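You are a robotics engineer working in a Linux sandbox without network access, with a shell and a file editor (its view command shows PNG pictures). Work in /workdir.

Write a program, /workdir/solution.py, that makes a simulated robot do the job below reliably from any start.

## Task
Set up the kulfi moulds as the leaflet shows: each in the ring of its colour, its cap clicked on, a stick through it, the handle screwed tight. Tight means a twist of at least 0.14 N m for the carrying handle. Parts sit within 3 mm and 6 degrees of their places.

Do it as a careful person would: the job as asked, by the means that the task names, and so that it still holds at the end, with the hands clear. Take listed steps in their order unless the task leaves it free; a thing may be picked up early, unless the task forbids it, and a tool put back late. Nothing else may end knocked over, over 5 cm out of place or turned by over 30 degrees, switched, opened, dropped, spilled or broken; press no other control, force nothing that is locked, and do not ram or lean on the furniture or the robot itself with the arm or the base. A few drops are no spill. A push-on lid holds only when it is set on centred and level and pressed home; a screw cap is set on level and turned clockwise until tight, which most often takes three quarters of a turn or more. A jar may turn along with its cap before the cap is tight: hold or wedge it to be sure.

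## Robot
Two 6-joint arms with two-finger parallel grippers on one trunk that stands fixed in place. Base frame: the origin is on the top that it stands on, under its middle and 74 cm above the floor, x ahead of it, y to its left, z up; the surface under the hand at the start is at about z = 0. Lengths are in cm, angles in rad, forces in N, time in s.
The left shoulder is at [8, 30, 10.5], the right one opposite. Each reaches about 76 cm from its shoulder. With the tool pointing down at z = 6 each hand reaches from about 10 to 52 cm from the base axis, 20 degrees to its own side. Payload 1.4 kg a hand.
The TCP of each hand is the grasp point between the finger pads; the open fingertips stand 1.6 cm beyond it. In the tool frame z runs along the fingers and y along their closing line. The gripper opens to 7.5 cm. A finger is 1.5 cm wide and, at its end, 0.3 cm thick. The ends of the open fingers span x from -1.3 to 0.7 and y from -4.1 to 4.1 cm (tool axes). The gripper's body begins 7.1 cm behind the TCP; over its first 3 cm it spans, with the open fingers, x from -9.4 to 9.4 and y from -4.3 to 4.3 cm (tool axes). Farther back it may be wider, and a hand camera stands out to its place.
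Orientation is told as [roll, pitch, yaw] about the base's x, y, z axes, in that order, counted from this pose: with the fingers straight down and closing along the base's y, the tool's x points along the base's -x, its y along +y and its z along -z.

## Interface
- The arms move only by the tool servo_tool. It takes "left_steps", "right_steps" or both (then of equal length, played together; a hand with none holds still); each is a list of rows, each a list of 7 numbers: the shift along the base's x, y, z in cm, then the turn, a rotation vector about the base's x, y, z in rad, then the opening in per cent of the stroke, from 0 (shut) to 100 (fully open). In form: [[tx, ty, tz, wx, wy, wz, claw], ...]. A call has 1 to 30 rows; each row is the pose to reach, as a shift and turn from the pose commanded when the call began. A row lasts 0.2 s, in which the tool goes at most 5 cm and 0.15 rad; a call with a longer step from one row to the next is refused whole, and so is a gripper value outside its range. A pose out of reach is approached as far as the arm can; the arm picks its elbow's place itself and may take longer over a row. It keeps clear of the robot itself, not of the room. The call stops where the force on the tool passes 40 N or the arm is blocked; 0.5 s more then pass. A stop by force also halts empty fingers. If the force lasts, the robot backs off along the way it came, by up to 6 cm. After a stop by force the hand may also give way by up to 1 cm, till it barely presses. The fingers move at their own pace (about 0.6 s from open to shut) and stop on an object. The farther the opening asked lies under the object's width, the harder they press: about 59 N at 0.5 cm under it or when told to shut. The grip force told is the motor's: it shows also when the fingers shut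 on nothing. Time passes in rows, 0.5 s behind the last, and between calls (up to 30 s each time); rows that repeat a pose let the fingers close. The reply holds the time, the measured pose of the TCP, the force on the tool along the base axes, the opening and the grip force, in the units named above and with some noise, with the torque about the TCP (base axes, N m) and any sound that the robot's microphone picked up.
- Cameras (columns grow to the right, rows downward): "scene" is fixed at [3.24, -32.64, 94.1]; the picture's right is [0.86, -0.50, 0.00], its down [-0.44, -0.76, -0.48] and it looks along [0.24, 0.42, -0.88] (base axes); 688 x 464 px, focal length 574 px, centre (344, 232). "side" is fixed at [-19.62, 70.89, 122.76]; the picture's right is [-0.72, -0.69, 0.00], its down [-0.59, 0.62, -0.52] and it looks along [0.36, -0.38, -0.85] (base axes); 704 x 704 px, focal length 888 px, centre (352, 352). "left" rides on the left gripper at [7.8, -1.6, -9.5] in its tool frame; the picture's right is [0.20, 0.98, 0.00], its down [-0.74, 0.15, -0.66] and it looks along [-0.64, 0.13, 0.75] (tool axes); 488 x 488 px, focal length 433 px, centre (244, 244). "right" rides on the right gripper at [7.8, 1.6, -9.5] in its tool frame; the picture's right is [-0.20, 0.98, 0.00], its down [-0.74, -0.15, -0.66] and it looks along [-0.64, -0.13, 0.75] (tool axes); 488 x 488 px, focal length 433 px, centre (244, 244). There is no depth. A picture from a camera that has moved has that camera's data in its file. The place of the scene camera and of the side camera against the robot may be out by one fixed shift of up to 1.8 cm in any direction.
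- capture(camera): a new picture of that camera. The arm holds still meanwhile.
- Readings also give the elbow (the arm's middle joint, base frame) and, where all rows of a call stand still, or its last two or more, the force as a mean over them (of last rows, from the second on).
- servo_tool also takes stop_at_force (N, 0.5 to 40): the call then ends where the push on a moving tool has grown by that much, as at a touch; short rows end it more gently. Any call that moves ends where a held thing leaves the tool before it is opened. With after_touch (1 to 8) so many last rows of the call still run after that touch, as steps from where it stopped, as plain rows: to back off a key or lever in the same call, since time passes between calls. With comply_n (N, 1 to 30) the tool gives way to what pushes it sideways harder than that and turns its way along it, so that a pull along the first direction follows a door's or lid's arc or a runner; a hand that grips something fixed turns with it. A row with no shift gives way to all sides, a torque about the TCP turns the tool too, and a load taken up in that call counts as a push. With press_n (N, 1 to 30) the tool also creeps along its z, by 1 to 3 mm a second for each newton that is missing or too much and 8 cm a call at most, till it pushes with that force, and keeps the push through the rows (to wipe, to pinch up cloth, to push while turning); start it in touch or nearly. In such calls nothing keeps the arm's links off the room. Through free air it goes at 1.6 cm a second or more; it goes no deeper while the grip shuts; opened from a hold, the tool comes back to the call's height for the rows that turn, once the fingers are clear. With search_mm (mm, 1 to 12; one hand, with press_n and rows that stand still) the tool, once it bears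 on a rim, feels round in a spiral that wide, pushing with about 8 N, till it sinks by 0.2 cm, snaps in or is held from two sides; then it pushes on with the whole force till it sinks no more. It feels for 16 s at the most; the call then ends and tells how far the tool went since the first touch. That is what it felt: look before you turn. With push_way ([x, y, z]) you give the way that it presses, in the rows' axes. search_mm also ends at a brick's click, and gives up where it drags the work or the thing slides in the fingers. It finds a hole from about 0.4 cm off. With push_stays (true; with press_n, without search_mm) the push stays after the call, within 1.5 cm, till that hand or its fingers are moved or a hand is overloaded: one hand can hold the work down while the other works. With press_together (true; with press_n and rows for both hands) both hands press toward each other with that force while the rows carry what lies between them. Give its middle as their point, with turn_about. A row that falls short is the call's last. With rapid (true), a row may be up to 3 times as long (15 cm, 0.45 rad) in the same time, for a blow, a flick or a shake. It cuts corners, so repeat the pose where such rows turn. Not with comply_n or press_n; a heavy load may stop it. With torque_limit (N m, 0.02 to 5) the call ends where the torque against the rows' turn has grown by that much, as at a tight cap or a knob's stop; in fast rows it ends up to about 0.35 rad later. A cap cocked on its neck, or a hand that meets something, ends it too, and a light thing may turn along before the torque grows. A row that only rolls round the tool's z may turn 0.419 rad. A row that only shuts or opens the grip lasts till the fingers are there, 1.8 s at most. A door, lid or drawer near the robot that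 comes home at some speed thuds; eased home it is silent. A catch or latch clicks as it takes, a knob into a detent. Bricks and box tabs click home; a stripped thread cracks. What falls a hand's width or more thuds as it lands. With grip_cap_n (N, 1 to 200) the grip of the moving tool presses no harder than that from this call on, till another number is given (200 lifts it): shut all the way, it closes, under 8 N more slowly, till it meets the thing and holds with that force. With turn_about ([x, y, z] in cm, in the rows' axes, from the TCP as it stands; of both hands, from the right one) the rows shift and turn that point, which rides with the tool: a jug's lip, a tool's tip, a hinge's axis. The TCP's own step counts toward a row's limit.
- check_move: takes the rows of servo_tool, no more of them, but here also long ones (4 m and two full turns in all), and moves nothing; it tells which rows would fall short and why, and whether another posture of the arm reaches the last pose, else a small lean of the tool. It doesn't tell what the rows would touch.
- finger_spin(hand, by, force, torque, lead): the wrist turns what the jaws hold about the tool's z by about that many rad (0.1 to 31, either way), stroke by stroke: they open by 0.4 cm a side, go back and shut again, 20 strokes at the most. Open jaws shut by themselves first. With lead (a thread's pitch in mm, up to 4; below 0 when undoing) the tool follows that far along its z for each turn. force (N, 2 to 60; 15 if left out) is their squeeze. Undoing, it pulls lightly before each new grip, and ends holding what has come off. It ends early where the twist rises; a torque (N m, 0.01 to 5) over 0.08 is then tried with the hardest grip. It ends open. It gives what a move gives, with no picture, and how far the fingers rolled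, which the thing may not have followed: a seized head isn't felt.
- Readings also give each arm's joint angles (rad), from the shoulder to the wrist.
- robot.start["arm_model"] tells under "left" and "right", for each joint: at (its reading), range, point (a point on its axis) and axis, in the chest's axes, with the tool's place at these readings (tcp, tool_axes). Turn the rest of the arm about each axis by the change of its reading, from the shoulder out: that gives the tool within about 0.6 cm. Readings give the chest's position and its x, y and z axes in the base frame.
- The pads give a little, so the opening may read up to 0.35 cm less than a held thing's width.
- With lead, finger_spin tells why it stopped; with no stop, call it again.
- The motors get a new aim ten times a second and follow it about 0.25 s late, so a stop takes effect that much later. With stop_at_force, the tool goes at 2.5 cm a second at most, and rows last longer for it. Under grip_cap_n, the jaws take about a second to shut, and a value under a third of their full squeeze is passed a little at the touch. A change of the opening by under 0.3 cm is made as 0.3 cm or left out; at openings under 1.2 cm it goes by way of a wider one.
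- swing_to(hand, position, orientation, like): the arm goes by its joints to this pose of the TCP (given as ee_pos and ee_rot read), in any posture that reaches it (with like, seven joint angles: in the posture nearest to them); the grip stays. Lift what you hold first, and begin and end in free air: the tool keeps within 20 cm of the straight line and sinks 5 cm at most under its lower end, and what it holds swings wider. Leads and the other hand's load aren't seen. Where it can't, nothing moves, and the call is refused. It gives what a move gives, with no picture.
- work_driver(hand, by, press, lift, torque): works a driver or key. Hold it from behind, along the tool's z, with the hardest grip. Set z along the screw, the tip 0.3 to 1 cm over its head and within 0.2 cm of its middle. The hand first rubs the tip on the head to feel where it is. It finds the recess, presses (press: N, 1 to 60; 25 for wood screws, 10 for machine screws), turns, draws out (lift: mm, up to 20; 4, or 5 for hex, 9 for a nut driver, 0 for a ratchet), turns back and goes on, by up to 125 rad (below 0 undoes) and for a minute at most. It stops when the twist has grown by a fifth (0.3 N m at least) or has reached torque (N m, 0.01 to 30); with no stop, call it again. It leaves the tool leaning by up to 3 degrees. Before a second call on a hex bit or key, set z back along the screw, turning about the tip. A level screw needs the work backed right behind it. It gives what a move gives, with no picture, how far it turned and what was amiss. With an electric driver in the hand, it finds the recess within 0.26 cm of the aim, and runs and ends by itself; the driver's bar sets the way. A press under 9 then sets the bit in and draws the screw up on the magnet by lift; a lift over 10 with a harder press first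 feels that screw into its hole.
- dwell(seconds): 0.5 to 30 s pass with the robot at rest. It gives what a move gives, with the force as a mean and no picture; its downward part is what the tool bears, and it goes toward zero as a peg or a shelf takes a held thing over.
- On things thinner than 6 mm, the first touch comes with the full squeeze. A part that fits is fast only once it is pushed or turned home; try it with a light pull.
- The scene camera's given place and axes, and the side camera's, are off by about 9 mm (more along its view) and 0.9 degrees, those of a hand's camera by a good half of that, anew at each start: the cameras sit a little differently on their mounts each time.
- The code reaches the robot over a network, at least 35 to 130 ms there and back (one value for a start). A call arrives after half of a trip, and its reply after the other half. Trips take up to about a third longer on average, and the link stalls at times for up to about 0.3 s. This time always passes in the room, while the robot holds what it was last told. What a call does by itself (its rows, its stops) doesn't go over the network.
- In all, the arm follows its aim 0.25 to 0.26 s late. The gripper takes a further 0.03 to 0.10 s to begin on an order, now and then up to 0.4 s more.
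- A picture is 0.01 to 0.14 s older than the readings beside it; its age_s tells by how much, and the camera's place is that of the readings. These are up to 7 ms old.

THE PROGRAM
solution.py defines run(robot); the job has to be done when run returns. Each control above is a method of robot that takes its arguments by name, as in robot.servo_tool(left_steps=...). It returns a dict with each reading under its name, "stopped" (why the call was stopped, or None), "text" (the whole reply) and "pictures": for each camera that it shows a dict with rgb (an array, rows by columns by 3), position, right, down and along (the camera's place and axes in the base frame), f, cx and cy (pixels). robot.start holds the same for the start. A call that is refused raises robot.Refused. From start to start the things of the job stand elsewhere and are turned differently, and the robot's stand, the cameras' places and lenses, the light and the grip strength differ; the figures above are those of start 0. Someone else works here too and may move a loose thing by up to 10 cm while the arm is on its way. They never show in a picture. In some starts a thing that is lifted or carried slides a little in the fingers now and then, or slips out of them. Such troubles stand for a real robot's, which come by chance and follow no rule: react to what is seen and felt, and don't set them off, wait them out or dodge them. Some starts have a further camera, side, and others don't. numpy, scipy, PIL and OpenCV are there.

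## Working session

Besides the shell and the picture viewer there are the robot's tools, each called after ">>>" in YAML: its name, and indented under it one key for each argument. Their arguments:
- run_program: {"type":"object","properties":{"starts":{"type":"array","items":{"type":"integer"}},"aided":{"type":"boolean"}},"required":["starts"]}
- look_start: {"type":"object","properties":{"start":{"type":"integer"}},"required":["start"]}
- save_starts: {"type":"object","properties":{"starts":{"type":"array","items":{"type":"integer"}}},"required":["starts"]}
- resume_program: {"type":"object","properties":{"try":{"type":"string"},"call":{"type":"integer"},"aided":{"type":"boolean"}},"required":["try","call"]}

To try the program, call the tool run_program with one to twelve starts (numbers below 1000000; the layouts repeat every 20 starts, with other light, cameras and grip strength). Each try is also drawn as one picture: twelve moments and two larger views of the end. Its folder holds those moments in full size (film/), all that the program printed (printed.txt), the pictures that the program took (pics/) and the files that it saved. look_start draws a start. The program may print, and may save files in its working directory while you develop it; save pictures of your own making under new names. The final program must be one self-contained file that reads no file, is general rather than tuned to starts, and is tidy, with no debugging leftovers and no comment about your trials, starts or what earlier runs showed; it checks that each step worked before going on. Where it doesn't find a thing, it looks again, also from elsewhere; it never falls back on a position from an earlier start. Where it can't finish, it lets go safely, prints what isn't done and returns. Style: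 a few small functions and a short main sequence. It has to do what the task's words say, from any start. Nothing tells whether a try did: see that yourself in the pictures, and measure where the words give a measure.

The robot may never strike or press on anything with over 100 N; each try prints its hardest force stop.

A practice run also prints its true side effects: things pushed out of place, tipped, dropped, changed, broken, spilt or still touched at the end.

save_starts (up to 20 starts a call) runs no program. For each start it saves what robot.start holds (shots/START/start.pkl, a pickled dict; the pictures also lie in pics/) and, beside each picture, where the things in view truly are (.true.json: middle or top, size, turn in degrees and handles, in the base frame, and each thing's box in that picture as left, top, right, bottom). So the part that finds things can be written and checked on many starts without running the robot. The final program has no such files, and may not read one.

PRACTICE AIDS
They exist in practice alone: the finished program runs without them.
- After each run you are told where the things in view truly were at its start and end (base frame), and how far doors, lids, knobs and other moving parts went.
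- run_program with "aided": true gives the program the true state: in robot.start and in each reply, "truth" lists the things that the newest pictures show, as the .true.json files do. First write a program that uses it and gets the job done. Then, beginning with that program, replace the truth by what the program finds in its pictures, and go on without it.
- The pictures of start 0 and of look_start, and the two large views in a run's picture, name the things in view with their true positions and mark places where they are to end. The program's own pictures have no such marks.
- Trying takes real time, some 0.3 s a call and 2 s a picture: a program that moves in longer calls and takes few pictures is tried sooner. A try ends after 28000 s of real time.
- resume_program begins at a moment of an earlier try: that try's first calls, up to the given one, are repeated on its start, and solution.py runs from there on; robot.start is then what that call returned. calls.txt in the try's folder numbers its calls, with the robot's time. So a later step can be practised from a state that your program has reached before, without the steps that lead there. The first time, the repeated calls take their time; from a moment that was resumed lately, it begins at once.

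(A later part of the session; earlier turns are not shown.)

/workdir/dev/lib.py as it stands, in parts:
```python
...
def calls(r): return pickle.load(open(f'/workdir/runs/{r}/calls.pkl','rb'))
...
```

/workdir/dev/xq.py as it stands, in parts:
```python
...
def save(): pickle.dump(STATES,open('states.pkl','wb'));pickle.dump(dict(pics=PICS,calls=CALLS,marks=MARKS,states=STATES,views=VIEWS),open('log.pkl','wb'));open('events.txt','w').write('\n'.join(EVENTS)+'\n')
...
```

View /workdir/runs/035_start105/film.png

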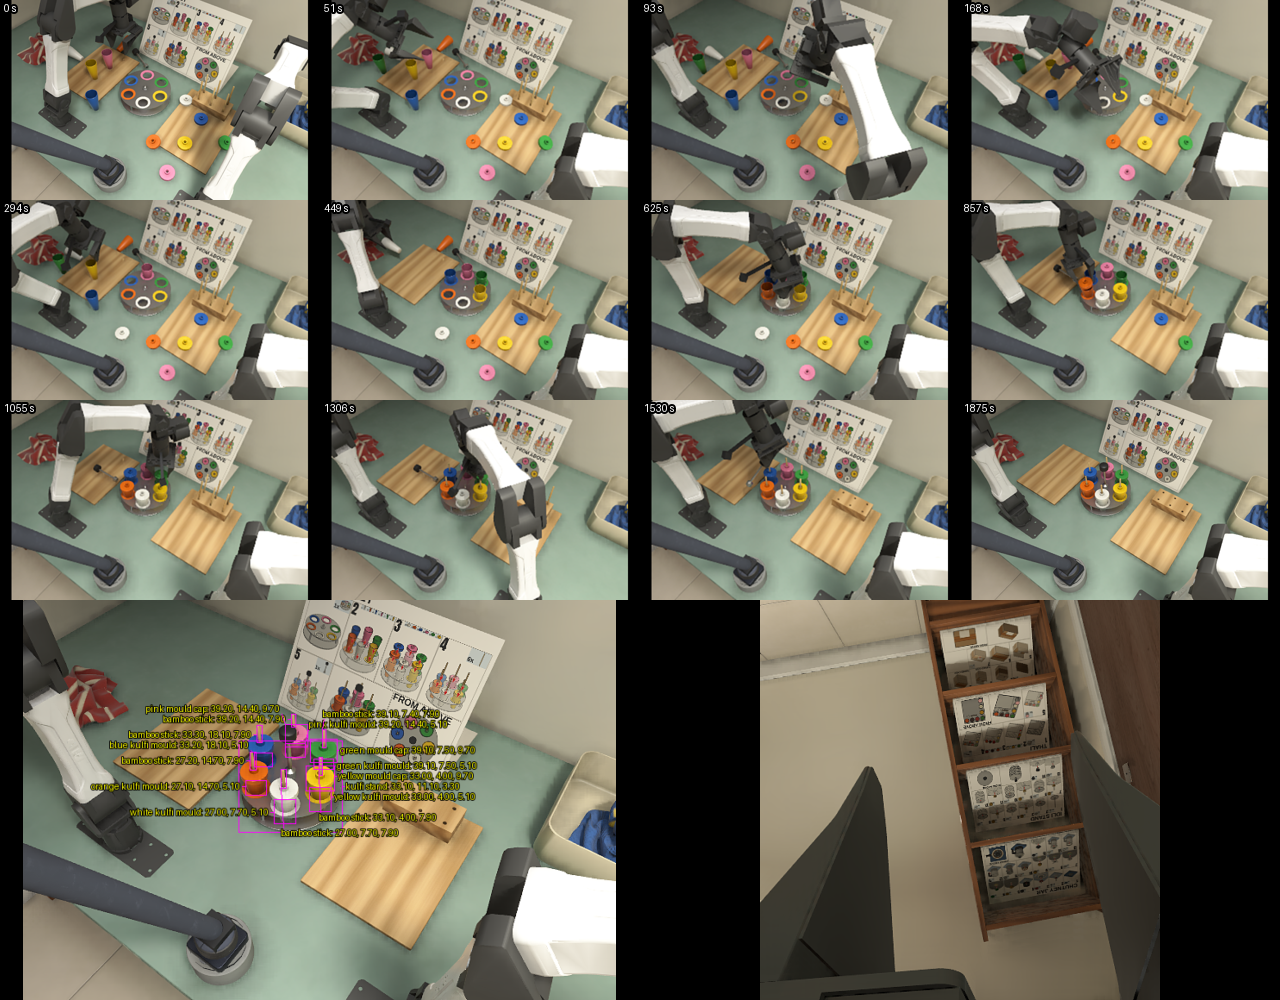

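```bash
cd /workdir && for r in runs/03[1-4]_*; do [ -f $r/events.txt ] && grep -B6 ' wrench' $r/events.txt | cut -c1-230 | sed "s|^|${r##*/} |"; done | tail -80; for s in 100 103 104 105 106 107 108 109 111 112; do t=$(grep twist runs/035_start$s/printed.txt | awk '{print $1}'); echo -n "$s $(grep twist runs/035_start$s/printed.txt | cut -c30-): "; awk -v t=$t '$2>t-50 && $2<t+3 {printf "%.1f ", $2-p} {p=$2}' runs/035_start$s/calls.txt; echo; done
```

```text
032_start50 c1437 p219 t2375 turn 1392 True [-0.06 -0.26 -0.28]
032_start50 c1438 p219 t2376 ## stopped in row 5 (right hand): the torque grew by the amount asked; the commanded pose is now the measured one ['stops so far: 3, the hardest at 40 N', 'stopped in row 5 (right hand): the torque grew by the amo
032_start50 c1438 p219 t2376 wrench [ 0.07 -0.09  0.16]
032_start54 c1141 p201 t2025 ## stopped in row 3 (left hand): the torque grew by the amount asked; the commanded pose is now the measured one ['stopped in row 3 (left hand): the torque grew by the amount asked; the commanded pose is now the m
032_start54 c1141 p201 t2025 turn 1435 True [-0.1  -0.22 -0.2 ]
032_start54 c1144 p201 t2028 .settle [-0.01  0.08 -0.1   0.62  0.23 -0.48] [0.8 0.7 0.6]
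032_start54 c1146 p201 t2030 ## stopped in row 3 (left hand): the torque grew by the amount asked; the commanded pose is now the measured one ['stopped in row 3 (left hand): the torque grew by the amount asked; the commanded pose is now the m
032_start54 c1146 p201 t2030 turn 1455 True [ 0.   -0.16 -0.24]
032_start54 c1147 p201 t2032 ## stopped in row 7 (left hand): the torque grew by the amount asked; the commanded pose is now the measured one ['stopped in row 7 (left hand): the torque grew by the amount asked; the commanded pose is now the m
032_start54 c1147 p201 t2032 wrench [ 0.   -0.19 -0.28]
032_start59 c1105 p234 t2099 ## stopped in row 3 (left hand): the torque grew by the amount asked; the commanded pose is now the measured one ['stopped in row 3 (left hand): the torque grew by the amount asked; the commanded pose is now the m
032_start59 c1105 p234 t2099 turn 1428 True [-0.01  0.02 -0.2 ]
032_start59 c1108 p234 t2102 .settle [ 0.1  -0.11  0.14 -0.74 -0.39 -0.88] [-0.4  3.4 -1.5]
032_start59 c1110 p234 t2105 ## stopped in row 4 (left hand): the torque grew by the amount asked; the commanded pose is now the measured one ['stopped in row 4 (left hand): the torque grew by the amount asked; the commanded pose is now the m
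032_start59 c1110 p234 t2105 turn 1458 True [ 0.08 -0.06 -0.27]
032_start59 c1111 p234 t2106 ## stopped in row 4 (left hand): the torque grew by the amount asked; the commanded pose is now the measured one ['stopped in row 4 (left hand): the torque grew by the amount asked; the commanded pose is now the m
032_start59 c1111 p234 t2106 wrench [ 0.05 -0.14 -0.26]
032_start63 c980 p176 t1786 ## stopped in row 14 (left hand): the torque grew by the amount asked; the commanded pose is now the measured one ['stopped in row 14 (left hand): the torque grew by the amount asked; the commanded pose is now the 
032_start63 c980 p176 t1786 turn 1495 True [-0.13  0.2  -0.29]
032_start63 c984 p176 t1792 .settle [-0.05  0.03  0.24  0.38 -0.02 -1.4 ] [0.4 1.4 0.1]
032_start63 c986 p176 t1795 ## stopped in row 3 (left hand): the torque grew by the amount asked; the commanded pose is now the measured one ['stopped in row 3 (left hand): the torque grew by the amount asked; the commanded pose is now the me
032_start63 c986 p176 t1795 turn 1498 True [-0.09  0.18 -0.28]
032_start63 c987 p176 t1796 ## stopped in row 4 (left hand): the torque grew by the amount asked; the commanded pose is now the measured one ['stopped in row 4 (left hand): the torque grew by the amount asked; the commanded pose is now the me
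032_start63 c987 p176 t1796 wrench [-0.14 -0.14 -0.25]
032_start66 c1212 p231 t2308 ## stopped in row 4 (right hand): the torque grew by the amount asked; the commanded pose is now the measured one ['stopped in row 4 (right hand): the torque grew by the amount asked; the commanded pose is now the
032_start66 c1212 p231 t2308 turn 4 True [-0.03 -0.07 -0.32]
032_start66 c1217 p231 t2314 .settle [ 0.04  0.06 -1.95  0.28  1.75 -1.67] [-4.4 -2.8 -2.9]
032_start66 c1219 p231 t2317 ## stopped in row 3 (right hand): the torque grew by the amount asked; the commanded pose is now the measured one ['stopped in row 3 (right hand): the torque grew by the amount asked; the commanded pose is now the
032_start66 c1219 p231 t2317 turn 22 True [ 0.08  0.14 -0.29]
032_start66 c1220 p231 t2318 ## stopped in row 3 (right hand): the torque grew by the amount asked; the commanded pose is now the measured one ['stopped in row 3 (right hand): the torque grew by the amount asked; the commanded pose is now the
032_start66 c1220 p231 t2318 wrench [ 0.31  0.   -0.27]
032_start72 c937 p167 t1629 ## stopped in row 28 (left hand): the torque grew by the amount asked; the commanded pose is now the measured one ['stopped in row 28 (left hand): the torque grew by the amount asked; the commanded pose is now the 
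032_start72 c937 p167 t1629 turn 1486 True [ 0.12 -0.02 -0.25]
032_start72 c941 p167 t1638 .settle [ 0.03  0.03  0.19 -0.34 -0.53 -0.92] [-0.3  3.2 -1.6]
032_start72 c943 p167 t1641 ## stopped in row 3 (left hand): the torque grew by the amount asked; the commanded pose is now the measured one ['stopped in row 3 (left hand): the torque grew by the amount asked; the commanded pose is now the me
032_start72 c943 p167 t1641 turn 1489 True [ 0.09  0.01 -0.29]
032_start72 c944 p167 t1642 ## stopped in row 4 (left hand): the torque grew by the amount asked; the commanded pose is now the measured one ['stopped in row 4 (left hand): the torque grew by the amount asked; the commanded pose is now the me
032_start72 c944 p167 t1642 wrench [ 0.01 -0.13 -0.26]
034_start82 c990 p175 t1892 ## stopped in row 17 (left hand): the torque grew by the amount asked; the commanded pose is now the measured one ['stopped in row 17 (left hand): the torque grew by the amount asked; the commanded pose is now the 
034_start82 c990 p175 t1892 turn 1423 True [ 0.04  0.15 -0.22]
034_start82 c994 p175 t1899 .settle [ 0.01 -0.07  0.1   0.25 -0.57 -1.1 ] [-0.6  1.2  0.2]
034_start82 c996 p175 t1903 ## stopped in row 6 (left hand): the torque grew by the amount asked; the commanded pose is now the measured one ['stopped in row 6 (left hand): the torque grew by the amount asked; the commanded pose is now the me
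034_start82 c996 p175 t1903 turn 1444 True [ 0.1  -0.15 -0.28]
034_start82 c997 p175 t1904 ## stopped in row 3 (left hand): the torque grew by the amount asked; the commanded pose is now the measured one ['stopped in row 3 (left hand): the torque grew by the amount asked; the commanded pose is now the me
034_start82 c997 p175 t1904 wrench [ 0.05 -0.19 -0.29]
034_start84 c873 p160 t1729 ## stopped in row 16 (left hand): the torque grew by the amount asked; the commanded pose is now the measured one ['stopped in row 16 (left hand): the torque grew by the amount asked; the commanded pose is now the 
034_start84 c873 p160 t1729 turn 1446 True [-0.07 -0.01 -0.3 ]
034_start84 c878 p160 t1737 .settle [ 0.13 -0.07  0.17 -0.24 -0.26 -1.18] [ 0.8  0.9 -1.6]
034_start84 c880 p160 t1740 ## stopped in row 3 (left hand): the torque grew by the amount asked; the commanded pose is now the measured one ['stopped in row 3 (left hand): the torque grew by the amount asked; the commanded pose is now the me
034_start84 c880 p160 t1740 turn 1448 True [ 0.02 -0.12 -0.32]
034_start84 c881 p160 t1741 ## stopped in row 4 (left hand): the torque grew by the amount asked; the commanded pose is now the measured one ['stopped in row 4 (left hand): the torque grew by the amount asked; the commanded pose is now the me
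034_start84 c881 p160 t1741 wrench [0.2  0.07 0.05]
034_start88 c1052 p183 t1930 ## stopped in row 17 (left hand): the torque grew by the amount asked; the commanded pose is now the measured one ['stopped in row 17 (left hand): the torque grew by the amount asked; the commanded pose is now the
034_start88 c1052 p183 t1930 turn 1511 True [-0.09  0.01 -0.27]
034_start88 c1056 p183 t1937 .settle [ 0.1  -0.06  0.24  0.27 -0.57 -1.48] [ 1.   0.9 -1.8]
034_start88 c1058 p183 t1940 ## stopped in row 3 (left hand): the torque grew by the amount asked; the commanded pose is now the measured one ['stopped in row 3 (left hand): the torque grew by the amount asked; the commanded pose is now the m
034_start88 c1058 p183 t1940 turn 1513 True [-0.01 -0.1  -0.25]
034_start88 c1059 p183 t1942 ## stopped in row 9 (left hand): the torque grew by the amount asked; the commanded pose is now the measured one ['stopped in row 9 (left hand): the torque grew by the amount asked; the commanded pose is now the m
034_start88 c1059 p183 t1942 wrench [-0.01  0.12 -0.25]
034_start89 c1078 p205 t2021 ## stopped in row 14 (left hand): the torque grew by the amount asked; the commanded pose is now the measured one ['stopped in row 14 (left hand): the torque grew by the amount asked; the commanded pose is now the
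034_start89 c1078 p205 t2021 turn 1617 True [-0.48  0.01 -0.25]
034_start89 c1084 p205 t2029 .settle [-0.04  0.04 -0.23  1.42  0.78 -1.13] [ 0.5 -2.   1.3]
034_start89 c1086 p205 t2031 ## stopped in row 3 (left hand): the torque grew by the amount asked; the commanded pose is now the measured one ['stopped in row 3 (left hand): the torque grew by the amount asked; the commanded pose is now the m
034_start89 c1086 p205 t2031 turn 1618 True [-0.12 -0.02 -0.26]
034_start89 c1087 p205 t2033 ## stopped in row 4 (left hand): the torque grew by the amount asked; the commanded pose is now the measured one ['stopped in row 4 (left hand): the torque grew by the amount asked; the commanded pose is now the m
034_start89 c1087 p205 t2033 wrench [ 0.01 -0.07 -0.26]
034_start95 c1186 p264 t2306 .settle [ 0.01 -0.14  0.07 -0.47 -0.66 -0.2 ] [-0.7  3.3 -1.4]
034_start95 c1188 p264 t2313 turn 1504 False [ 0.06 -0.48  0.2 ]
034_start95 c1194 p264 t2324 .settle [ 0.05 -0.13  0.1  -0.71 -0.48 -0.3 ] [ 0.5  2.2 -0.3]
034_start95 c1196 p264 t2327 ## stopped in row 4 (left hand): the torque grew by the amount asked; the commanded pose is now the measured one ['stopped in row 4 (left hand): the torque grew by the amount asked; the commanded pose is now the m
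034_start95 c1196 p264 t2327 turn 1514 True [ 0.    0.02 -0.28]
034_start95 c1197 p264 t2328 ## stopped in row 3 (left hand): the torque grew by the amount asked; the commanded pose is now the measured one ['stopped in row 3 (left hand): the torque grew by the amount asked; the commanded pose is now the m
034_start95 c1197 p264 t2328 wrench [-0.13 -0.09 -0.27]
034_start97 c1311 p272 t2607 ## stopped in row 15 (left hand): the torque grew by the amount asked; the commanded pose is now the measured one ['stopped in row 15 (left hand): the torque grew by the amount asked; the commanded pose is now the
034_start97 c1311 p272 t2607 turn 1513 True [-0.21 -0.06 -0.27]
034_start97 c1314 p272 t2612 .settle [-0.04 -0.02  0.17 -0.18 -0.71 -1.69] [-0.9  1.3  0.2]
034_start97 c1316 p272 t2615 ## stopped in row 3 (left hand): the torque grew by the amount asked; the commanded pose is now the measured one ['stopped in row 3 (left hand): the torque grew by the amount asked; the commanded pose is now the m
034_start97 c1316 p272 t2615 turn 1516 True [ 0.05 -0.06 -0.31]
034_start97 c1317 p272 t2616 ## stopped in row 4 (left hand): the torque grew by the amount asked; the commanded pose is now the measured one ['stopped in row 4 (left hand): the torque grew by the amount asked; the commanded pose is now the m
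034_start97 c1317 p272 t2616 wrench [ 0.21 -0.22 -0.29]
100 wist of 0.27 N m: 6.2 1.2 1.2 1.0 1.0 1.2 9.7 0.8 1.0 6.2 1.2 1.0 1.0 1.3 1.8 0.8 1.0 1.5 1.0 1.4 2.8 0.8 1.1 2.0 1.2 1.1 1.2 1.2 1.3 0.9 1.0 
103 wist of 0.26 N m: 1.0 2.0 1.2 7.1 0.9 1.0 6.0 0.9 1.2 3.1 0.8 1.0 2.4 1.1 1.0 1.0 1.2 5.9 0.8 0.9 3.4 1.1 0.9 1.4 1.7 1.2 0.8 1.0 
104 wist of 0.30 N m: 6.2 1.0 1.0 0.9 1.0 1.0 6.2 0.8 1.0 6.2 1.0 1.0 1.0 1.0 1.5 5.6 0.8 1.2 5.4 1.2 0.8 1.0 1.0 0.9 1.1 1.5 1.4 1.4 0.7 1.0 
105 wist of -0.05 N m: 6.4 0.8 0.8 6.2 1.0 1.5 6.6 0.8 1.0 6.0 1.0 1.0 7.0 0.8 1.0 6.0 1.6 1.2 1.6 0.8 1.0 
106 wist of 0.27 N m: 1.2 5.8 0.9 1.0 4.8 1.0 1.3 7.0 0.8 1.0 6.2 1.2 1.1 1.2 5.3 0.8 1.1 3.6 1.0 1.0 1.2 1.7 1.3 0.8 1.0 
107 wist of 0.25 N m: 6.2 1.4 8.2 0.8 1.0 6.2 1.2 8.6 0.8 1.0 6.2 1.2 3.9 0.8 1.0 3.6 1.1 1.2 1.5 0.8 1.0 
108 wist of 0.11 N m: 6.9 0.8 1.0 5.3 1.2 7.5 0.8 1.0 4.9 1.4 1.1 1.0 1.0 1.0 1.3 3.0 0.8 1.0 1.9 1.2 1.2 1.1 1.2 1.1 1.5 0.9 1.0 
109 wist of 0.26 N m: 1.1 0.8 0.9 1.0 1.5 6.2 0.8 0.9 5.4 1.4 1.2 1.0 0.9 1.0 1.1 0.8 1.0 0.9 1.0 5.8 0.8 1.0 5.4 1.2 1.1 1.0 1.0 1.0 1.5 1.4 0.8 1.0 
111 wist of 0.25 N m: 5.8 1.2 0.9 9.0 0.8 0.9 5.8 1.2 0.9 1.0 1.8 0.7 1.0 1.5 0.9 8.5 0.8 1.0 5.7 1.0 1.1 1.3 0.7 1.1 
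112 wist of 0.32 N m: 6.2 1.3 1.5 10.0 0.8 1.0 6.4 1.0 1.5 8.0 0.8 1.0 6.1 1.2 1.3 1.0 1.0 1.8 1.2 0.8 1.0 
```

```bash
cd /workdir && python3 - <<'E'
from PIL import Image,ImageDraw
import glob,json
ims=[]
for s in (100,102,103,104,105,106,107,108,109,111,112):
    fs=sorted(glob.glob(f'runs/035_start{s}/pics/*.png'),key=lambda f:int(f.split('/')[-1].split('_')[0]))
    for f in fs[-2:]:
        im=Image.open(f).convert('RGB').resize((320,320));ImageDraw.Draw(im).text((3,3),f'{s} {f.split("/")[-1]}',fill=(255,255,0));ims.append(im)
M=Image.new('RGB',(320*6,320*4))
for i,im in enumerate(ims): M.paste(im,(320*(i%6),320*(i//6)))
M.save('v/m.png')
E
ls runs/035_start102/pics | tail -5; ls runs/035_start102/pics | wc -l; cat runs/035_start102/pics/$(ls runs/035_start102/pics | grep json | tail -1)
```

```text
993_left.png
997_right.json
997_right.png
999_right.json
999_right.png
668
{"position": [10.14, -13.6, 40.44], "right": [0.3355, 0.6051, 0.7219], "down": [0.6702, -0.692, 0.2685], "along": [0.662, 0.3937, -0.6377], "f": 433.0, "cx": 244.0, "cy": 244.0, "age_s": 0.017}
```

View /workdir/v/m.png

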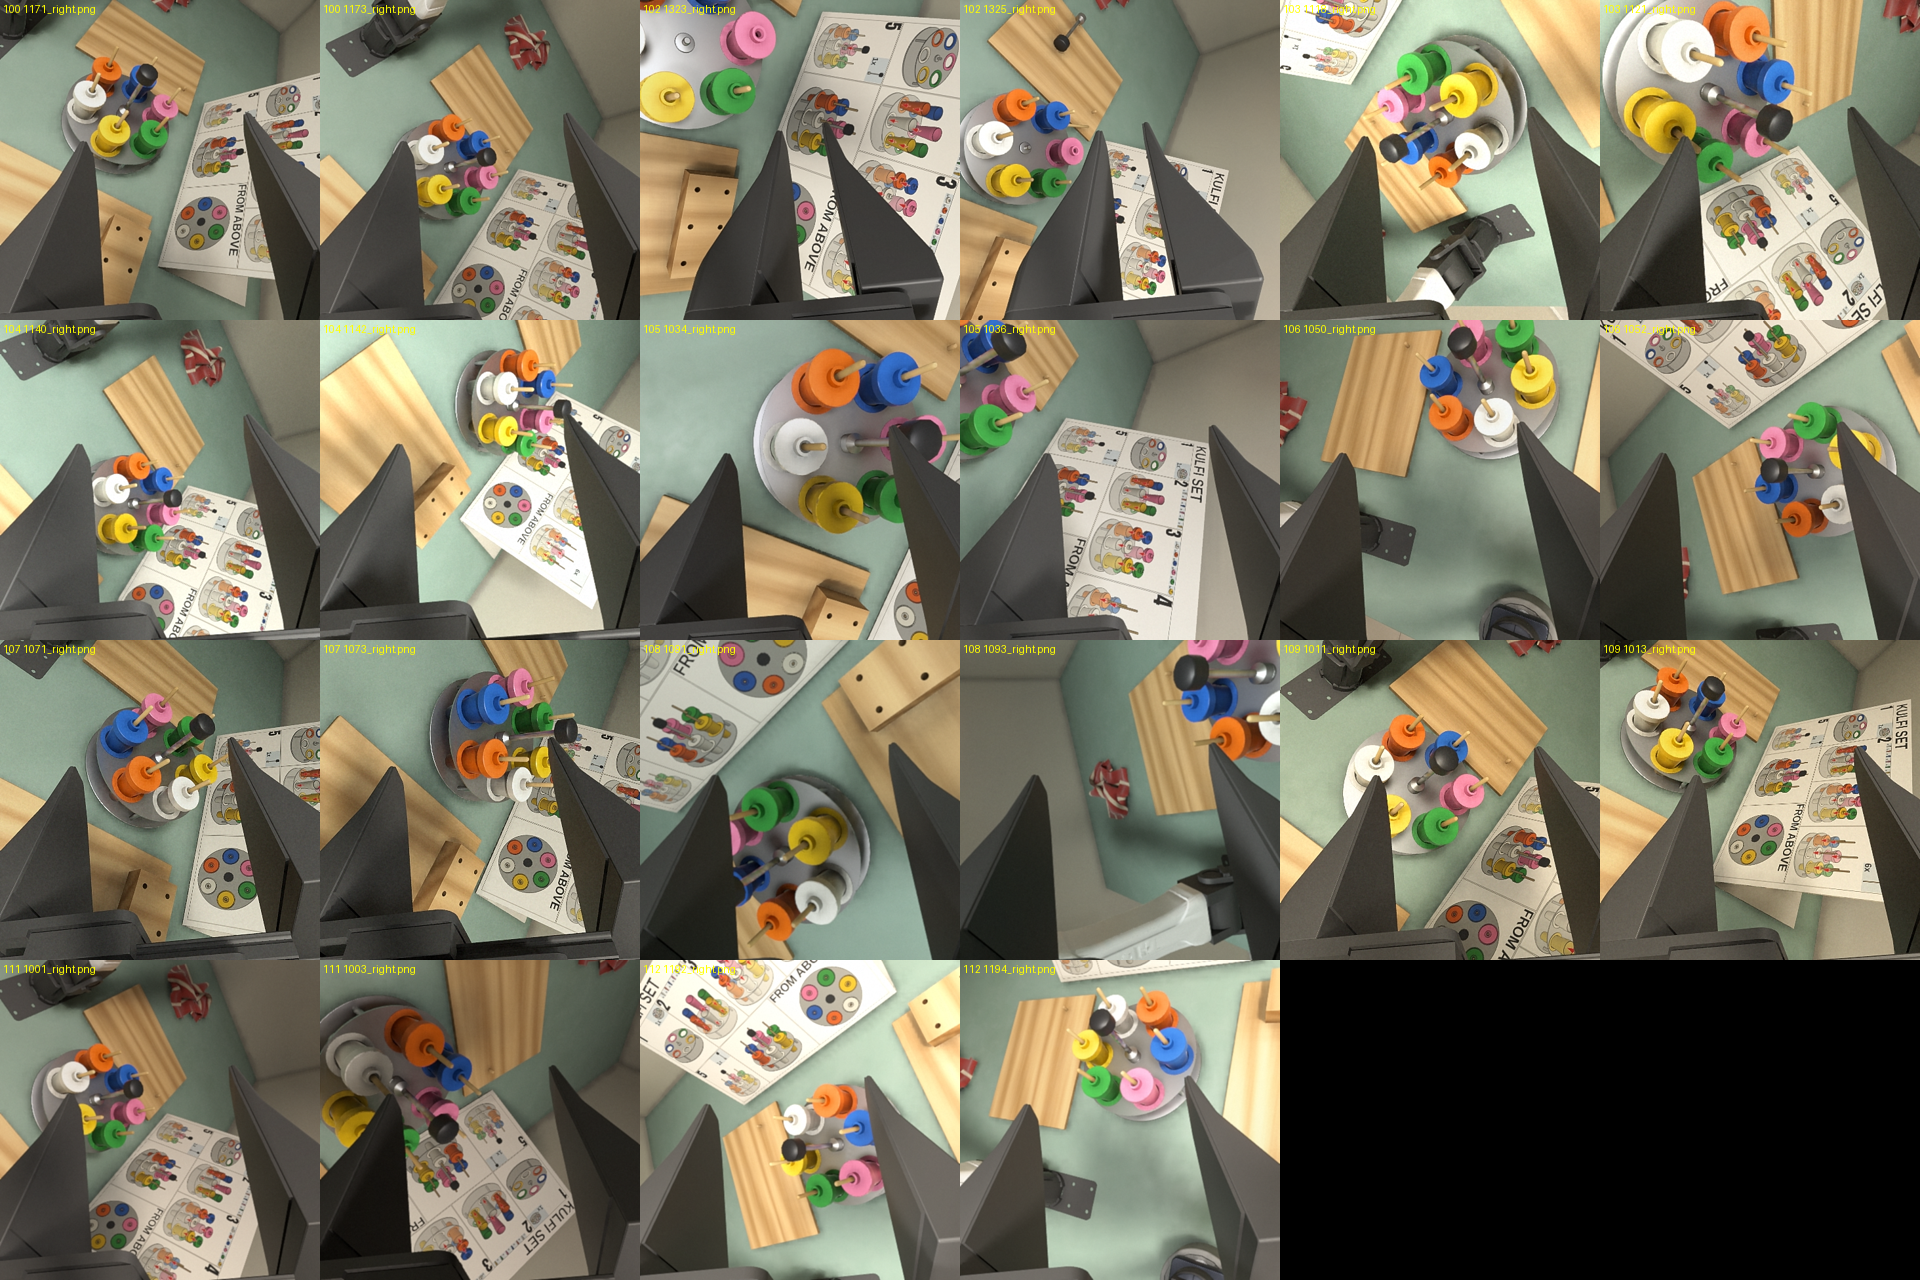

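View /workdir/runs/035_start102/film.png

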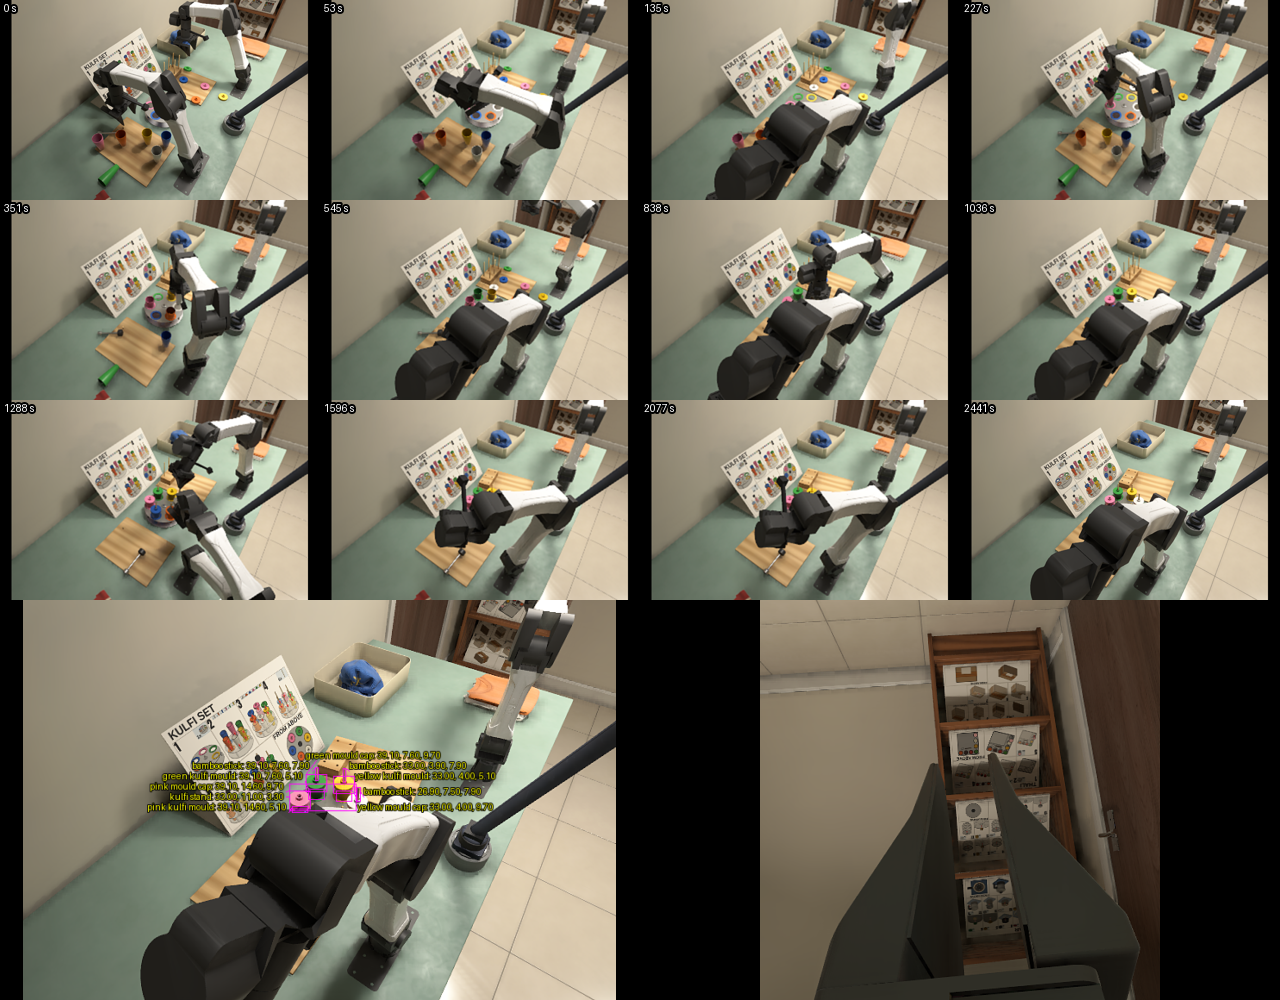

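```bash
cd /workdir && R=runs/035_start102; awk '$2>1380 && $2<1790 && $4=="capture" {printf "%s:%s ", $1,$2}' $R/calls.txt; echo; grep -c capture $R/calls.txt; ls $R/pics | grep png | sort -n | head -12 | tr '\n' ' '; python3 - <<'E'
from PIL import Image,ImageDraw
import glob,json
R='runs/035_start102'
caps=[l.split() for l in open(R+'/calls.txt') if 'capture' in l]
fs=sorted(glob.glob(R+'/pics/*.png'),key=lambda f:int(f.split('/')[-1].split('_')[0]))
fs=[f for f in fs if not f.split('/')[-1].startswith(('000','0_'))]
print(len(caps),len(fs))
fs=fs[-len(caps):]
sel=[(c,f) for c,f in zip(caps,fs) if 1388<float(c[1])<1560]
print(len(sel))
M=Image.new('RGB',(330*6,330*((len(sel)+5)//6)))
for i,(c,f) in enumerate(sel):
    im=Image.open(f).convert('RGB').resize((330,330));ImageDraw.Draw(im).text((3,3),f'{c[1]} {f.split("/")[-1]}',fill=(255,0,0));M.paste(im,(330*(i%6),330*(i//6)))
M.save('v/m.png')
E
```

```text
831:1400.5 833:1402.3 847:1431.7 849:1433.7 851:1435.7 853:1438.4 855:1440.7 857:1444.3 859:1448.3 861:1452.3 863:1456.4 865:1461.6 869:1477.2 871:1483.6 873:1486.0 875:1490.9 877:1495.7 879:1501.2 881:1503.2 883:1505.3 886:1513.7 889:1526.2 892:1538.8 895:1551.2 897:1553.1 899:1554.7 901:1556.7 903:1559.0 905:1562.8 907:1566.8 909:1570.8 911:1574.9 913:1580.1 917:1595.7 919:1602.2 921:1604.6 923:1609.7 925:1615.1 927:1620.0 929:1622.6 931:1625.4 933:1627.5 937:1643.8 939:1645.6 942:1659.1 945:1671.6 947:1674.2 950:1686.0 952:1687.6 954:1689.7 956:1692.3 958:1694.5 960:1698.1 962:1702.1 964:1706.2 966:1710.2 968:1714.1 972:1726.2 974:1732.7 976:1735.1 978:1740.2 980:1745.2 982:1749.6 984:1751.8 987:1761.8 990:1774.5 993:1786.7 995:1788.6 
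330
000_left.png 000_right.png 000_scene.png 000_side.png 007_scene.png 008_side.png 011_left.png 015_left.png 019_left.png 022_left.png 024_left.png 027_left.png 330 330
28
```

View /workdir/v/m.png

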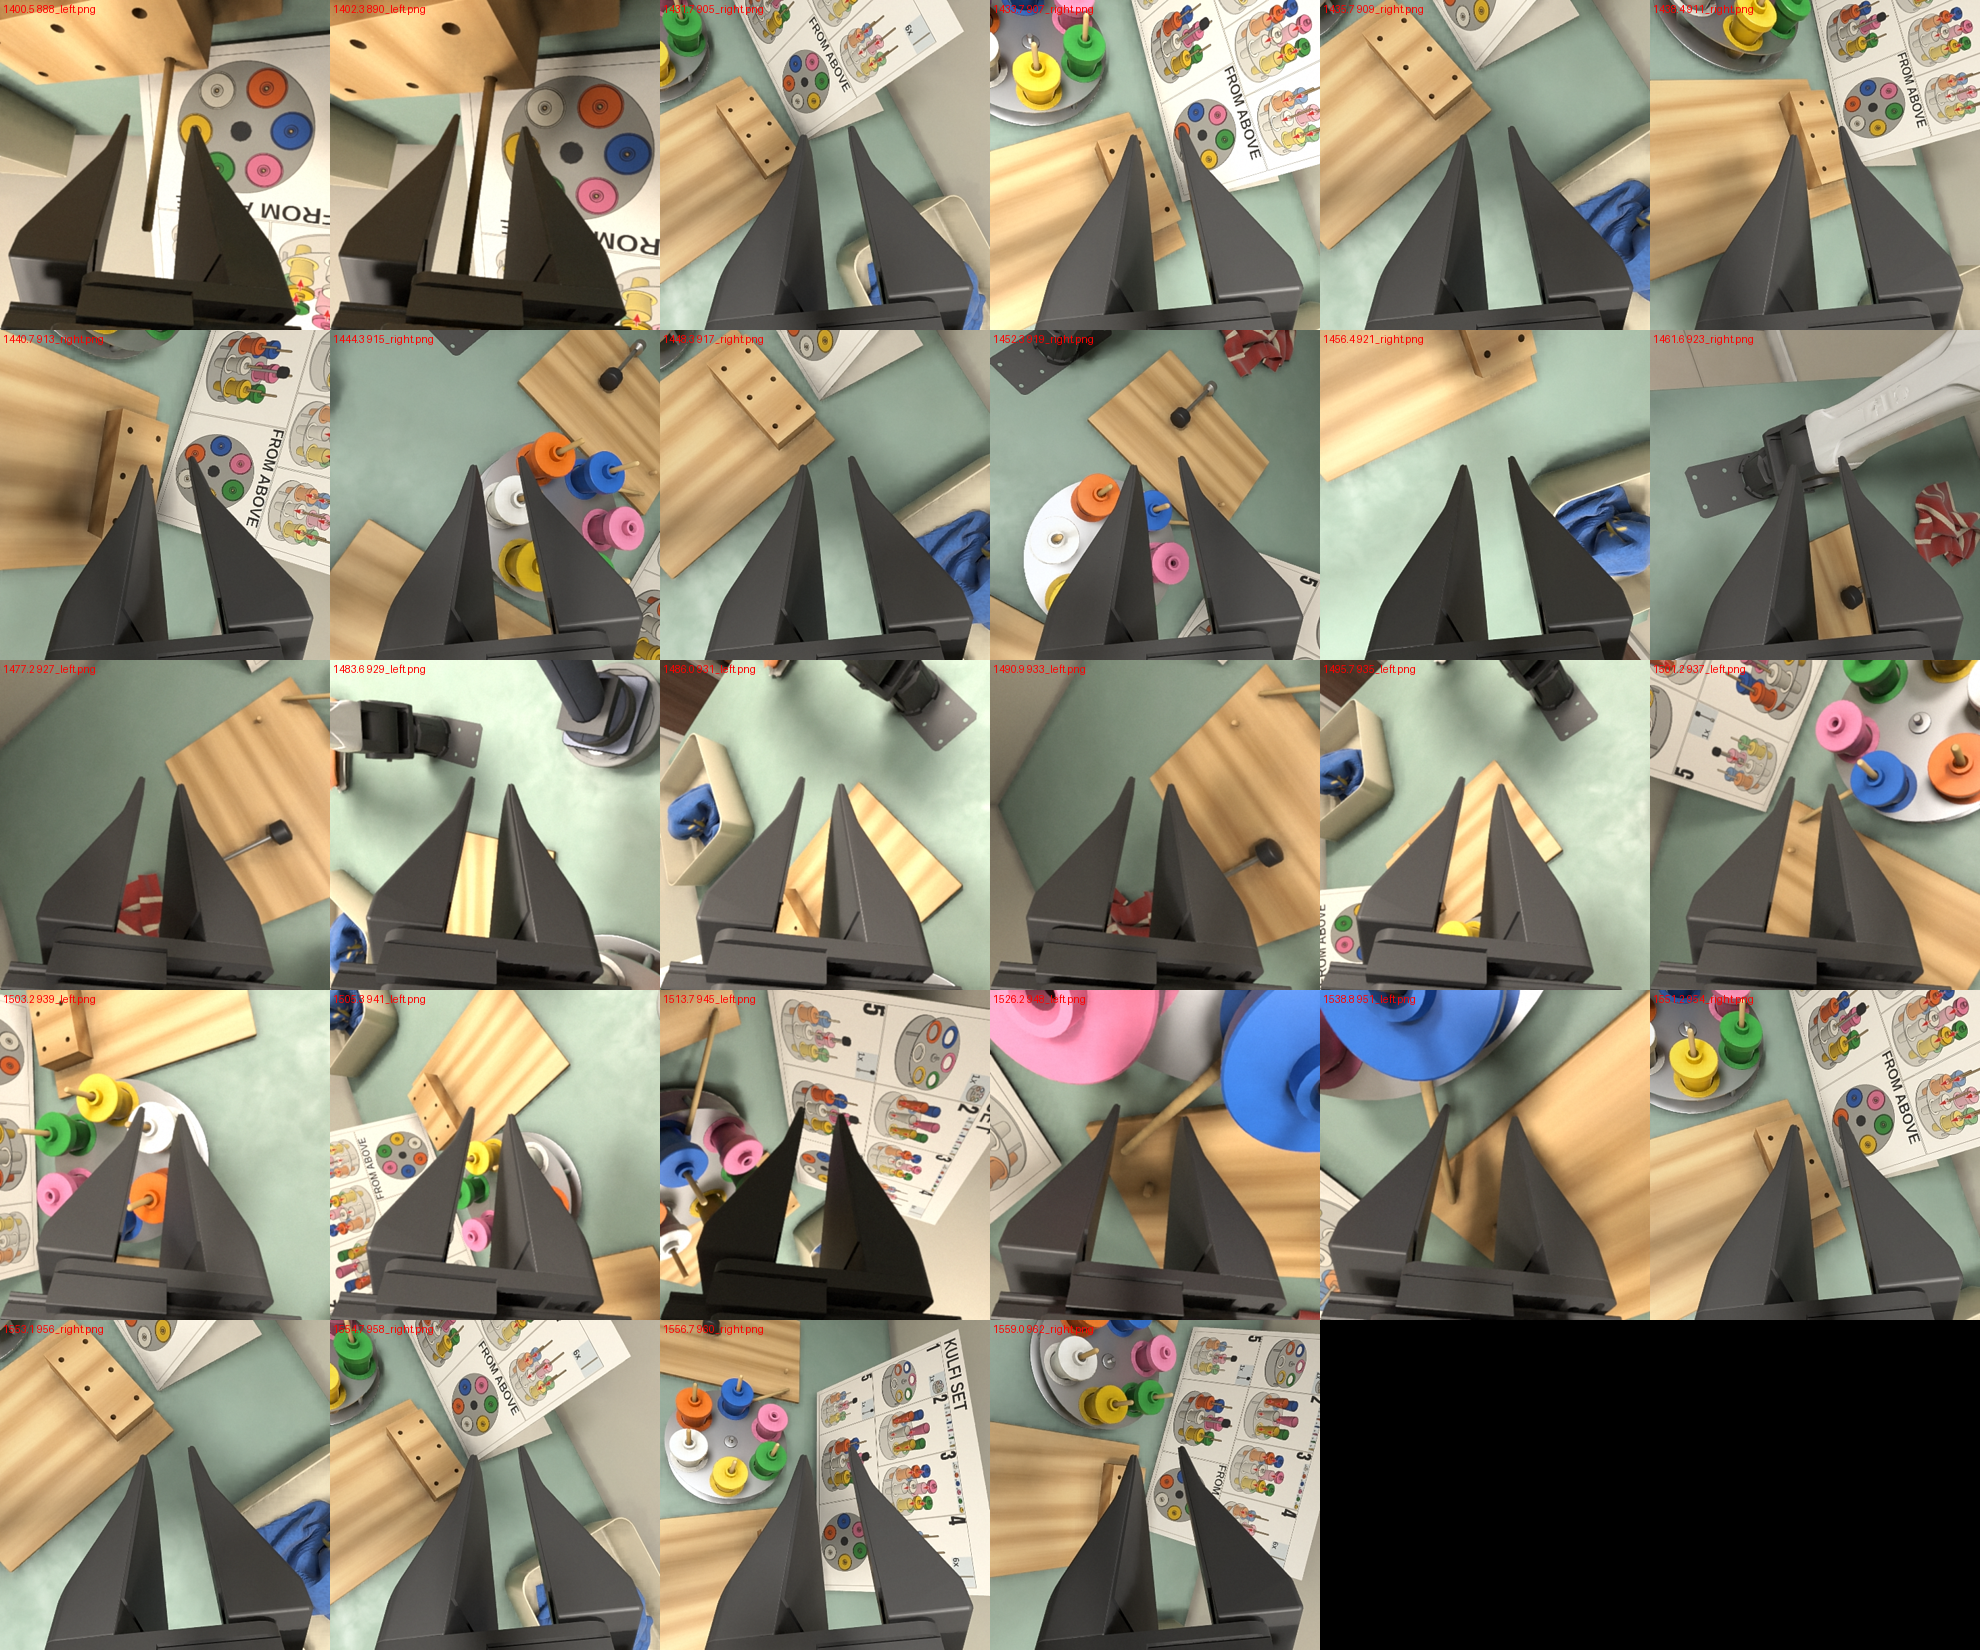

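```bash
cd /workdir && for r in runs/0{29,30,31,32,33,34,35}_*; do [ -f $r/printed.txt ] && n=$(grep -c "hasn't got" $r/printed.txt) && echo "${r##*/}: $(grep "hasn't got" $r/printed.txt | cut -c1-70 | tr '\n' ';') => $(grep -E 'Not done|put together' $r/printed.txt | cut -c1-60)"; done; ls runs | awk -F_ '{print $1}' | sort | uniq -c | tail -8; grep -h -i -E "left the tool|leaves the tool|slip|thud" runs/03[1-4]_*/events.txt | cut -c1-200 | head -20; cat dev/l2.py | head -40; cat dev/t_stick.py
```

```text
029_start33: Mishap: the left hand hasn't got the white cap; => The kulfi set is put together.
029_start40: Mishap: the right hand hasn't got the green cap; => The kulfi set is put together.
032_start72: Mishap: the left hand hasn't got the orange cap; => The kulfi set is put together.
032_start75: Mishap: the left hand hasn't got the handle;Mishap: the left hand hasn't got the handle;Mishap: the left hand hasn't got the handle;Mishap: the left hand hasn't got the handle;Mishap: the right hand hasn't got the handle; => 
034_start80: Mishap: the right hand hasn't got the green cap;Mishap: the right hand hasn't got the green cap;Mishap: the right hand hasn't got the green cap; => Not done: green cap, stick, stick, stick, stick, stick, stic
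034_start85: Mishap: the right hand hasn't got the yellow stick; => 
034_start89: Mishap: the left hand hasn't got the blue stick; => The kulfi set is put together.
034_start95: Mishap: the left hand hasn't got the handle; => The kulfi set is put together.
034_start98: Mishap: the left hand hasn't got the orange cap; => 
035_start102:  1417 s: the left hand hasn't got the pink stick; 1417 s: mishap: the left hand hasn't got the pink stick; => Not done: pink stick, handle
     12 028
      9 029
      1 030
     10 031
     11 032
      4 033
     12 034
     11 035
c128 p33 t270 ## stopped in row 7 (left hand): the held thing left the tool; the commanded pose is now the measured one ['stopped in row 7 (left hand): the held thing left the tool; the commanded pose
c128 p33 t270 FAILED the left arm was stopped: stopped in row 7 (left hand): the held thing left the tool; the commanded pose is now the measured one
c493 p91 t908 ## stopped in row 14 (right hand): the held thing left the tool; the commanded pose is now the measured one ['stopped in row 14 (right hand): the held thing left the tool; the commanded 
c493 p91 t908 FAILED the right arm was stopped: stopped in row 14 (right hand): the held thing left the tool; the commanded pose is now the measured one
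c308 p63 t577 ## stopped in row 4 (right hand): the held thing left the tool; the commanded pose is now the measured one ['stops so far: 1, the hardest at 40 N', 'stopped in row 4 (right hand): the he
c308 p63 t577 FAILED the right arm was stopped: stopped in row 4 (right hand): the held thing left the tool; the commanded pose is now the measured one
c507 p97 t901 ## stopped in row 7 (left hand): the held thing left the tool; the commanded pose is now the measured one ['stopped in row 7 (left hand): the held thing left the tool; the commanded pose
c507 p97 t901 FAILED the left arm was stopped: stopped in row 7 (left hand): the held thing left the tool; the commanded pose is now the measured one
c228 p47 t427 ## stopped in row 6 (left hand): the held thing left the tool; the commanded pose is now the measured one ['stopped in row 6 (left hand): the held thing left the tool; the commanded pose
c228 p47 t427 FAILED the left arm was stopped: stopped in row 6 (left hand): the held thing left the tool; the commanded pose is now the measured one
c321 p68 t587 ## stopped in row 7 (left hand): the held thing left the tool; the commanded pose is now the measured one ['stopped in row 7 (left hand): the held thing left the tool; the commanded pose
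c321 p68 t587 FAILED the left arm was stopped: stopped in row 7 (left hand): the held thing left the tool; the commanded pose is now the measured one
c594 p117 t1020 ## stopped in row 7 (right hand): the held thing left the tool; the commanded pose is now the measured one ['stopped in row 7 (right hand): the held thing left the tool; the commanded 
c594 p117 t1020 FAILED the right arm was stopped: stopped in row 7 (right hand): the held thing left the tool; the commanded pose is now the measured one
c1182 p223 t2247 ## stopped in row 9 (left hand): the held thing left the tool; the commanded pose is now the measured one ['stopped in row 9 (left hand): the held thing left the tool; the commanded p
c1182 p223 t2247 FAILED the left arm was stopped: stopped in row 9 (left hand): the held thing left the tool; the commanded pose is now the measured one
c358 p72 t602 ## stopped in row 26 (left hand): the held thing left the tool; the commanded pose is now the measured one ['heard: thud', 'stopped in row 26 (left hand): the held thing left the tool; t
c358 p72 t602 FAILED the left arm was stopped: stopped in row 26 (left hand): the held thing left the tool; the commanded pose is now the measured one
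c184 p46 t369 ## stopped in row 7 (left hand): the held thing left the tool; the commanded pose is now the measured one ['stopped in row 7 (left hand): the held thing left the tool; the commanded pose
c184 p46 t369 FAILED the left arm was stopped: stopped in row 7 (left hand): the held thing left the tool; the commanded pose is now the measured one
exec(open('/workdir/dev/lib.py').read())
import os
def L(r): return pickle.load(open(f'/workdir/runs/{r}/log.pkl','rb'))
def getview(r,kv,lg=None):
    lg=lg or L(r);p=lg['pics'][kv['n']]
    pic=dict(p['pic']);pic['rgb']=np.array(Image.open(picfile(r,lg,kv['n'])).convert('RGB'))
    v=View(pic,kv['pose'],kv['grey']);v.free=np.unpackbits(kv['free'])[:v.free.size].reshape(v.free.shape).copy();v.cam=p['cam'];v.n=kv['n'];return v
def picfile(r,lg,n):
    f=[x for x in sorted(glob.glob(f'/workdir/runs/{r}/pics/*.png'),key=lambda x:int(x.split('/')[-1].split('_')[0])) if not x.split('/')[-1].startswith('000_')]
    return f[n if lg['pics'][0]['call']<10 else n-len(lg['pics'])]
def fakejob(st,lg0=None):
    pass
exec(open('/workdir/dev/off.py').read())
def Q(o,s):
    P=shift(o[s+'_ee_pos']);P[:3,:3]=Rotation.from_euler('xyz',o[s+'_ee_rot']).as_matrix();return inverse(BASES[s],P@turn(1,np.pi))
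def views_of(job,run,lg,ns):
    out=[]
    for n in ns:
        p=lg['pics'][n]
        if p['cam'] not in('left','right'): continue
        for h in job.hands: h.q=Q(p['read'],h.side);h.width=p['read'][h.side+'_grip_width']
        pic=dict(p['pic']);pic['rgb']=np.array(Image.open(picfile(run,lg,n)).convert('RGB'))
        out.append(job.look(job.hands[p['cam']=='right'],pic))
    return out
if __name__=='__main__' and len(sys.argv)>1:
    run,k=sys.argv[1],int(sys.argv[2]);job=offline(run,k);lg=L(run);sc=job.scene;views=views_of(job,run,lg,range(int(sys.argv[3]),int(sys.argv[4])+1))
    for s in sc.sticks:
        if not s.done: s.pose=None
    for s in [s for s in sc.sticks if not s.done]:
        t=time.time();f=sc.search(s,job.overhead(views));print(f and (round(f.merit,2),round(f.support,2),f.seen,placed(s,f.pose).middle,f.pose[:3,2]),round(time.time()-t,1))
        s.pose=f and f.pose
    print([(x['centre'],x['tilt']) for x in lg['pics'][int(sys.argv[4])]['truth'] if 'stick' in x['name'] and x['tilt']>20])
    o=job.overhead([sc.bare(v) for v in views]) if hasattr(sc,'bare') else None
    if o: m=o.map('thin wood',1.0);Image.fromarray((255*m[...,0]/(m[...,1]+.08)).astype(np.uint8)).resize((m.shape[1]*5,m.shape[0]*5)).save('/workdir/v/m.png')
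```

>>> save_starts:
  starts: [102]

```text
shots/102: start.pkl, pics/000_scene.true.json, pics/000_right.true.json, pics/000_left.true.json, pics/000_side.true.json
```

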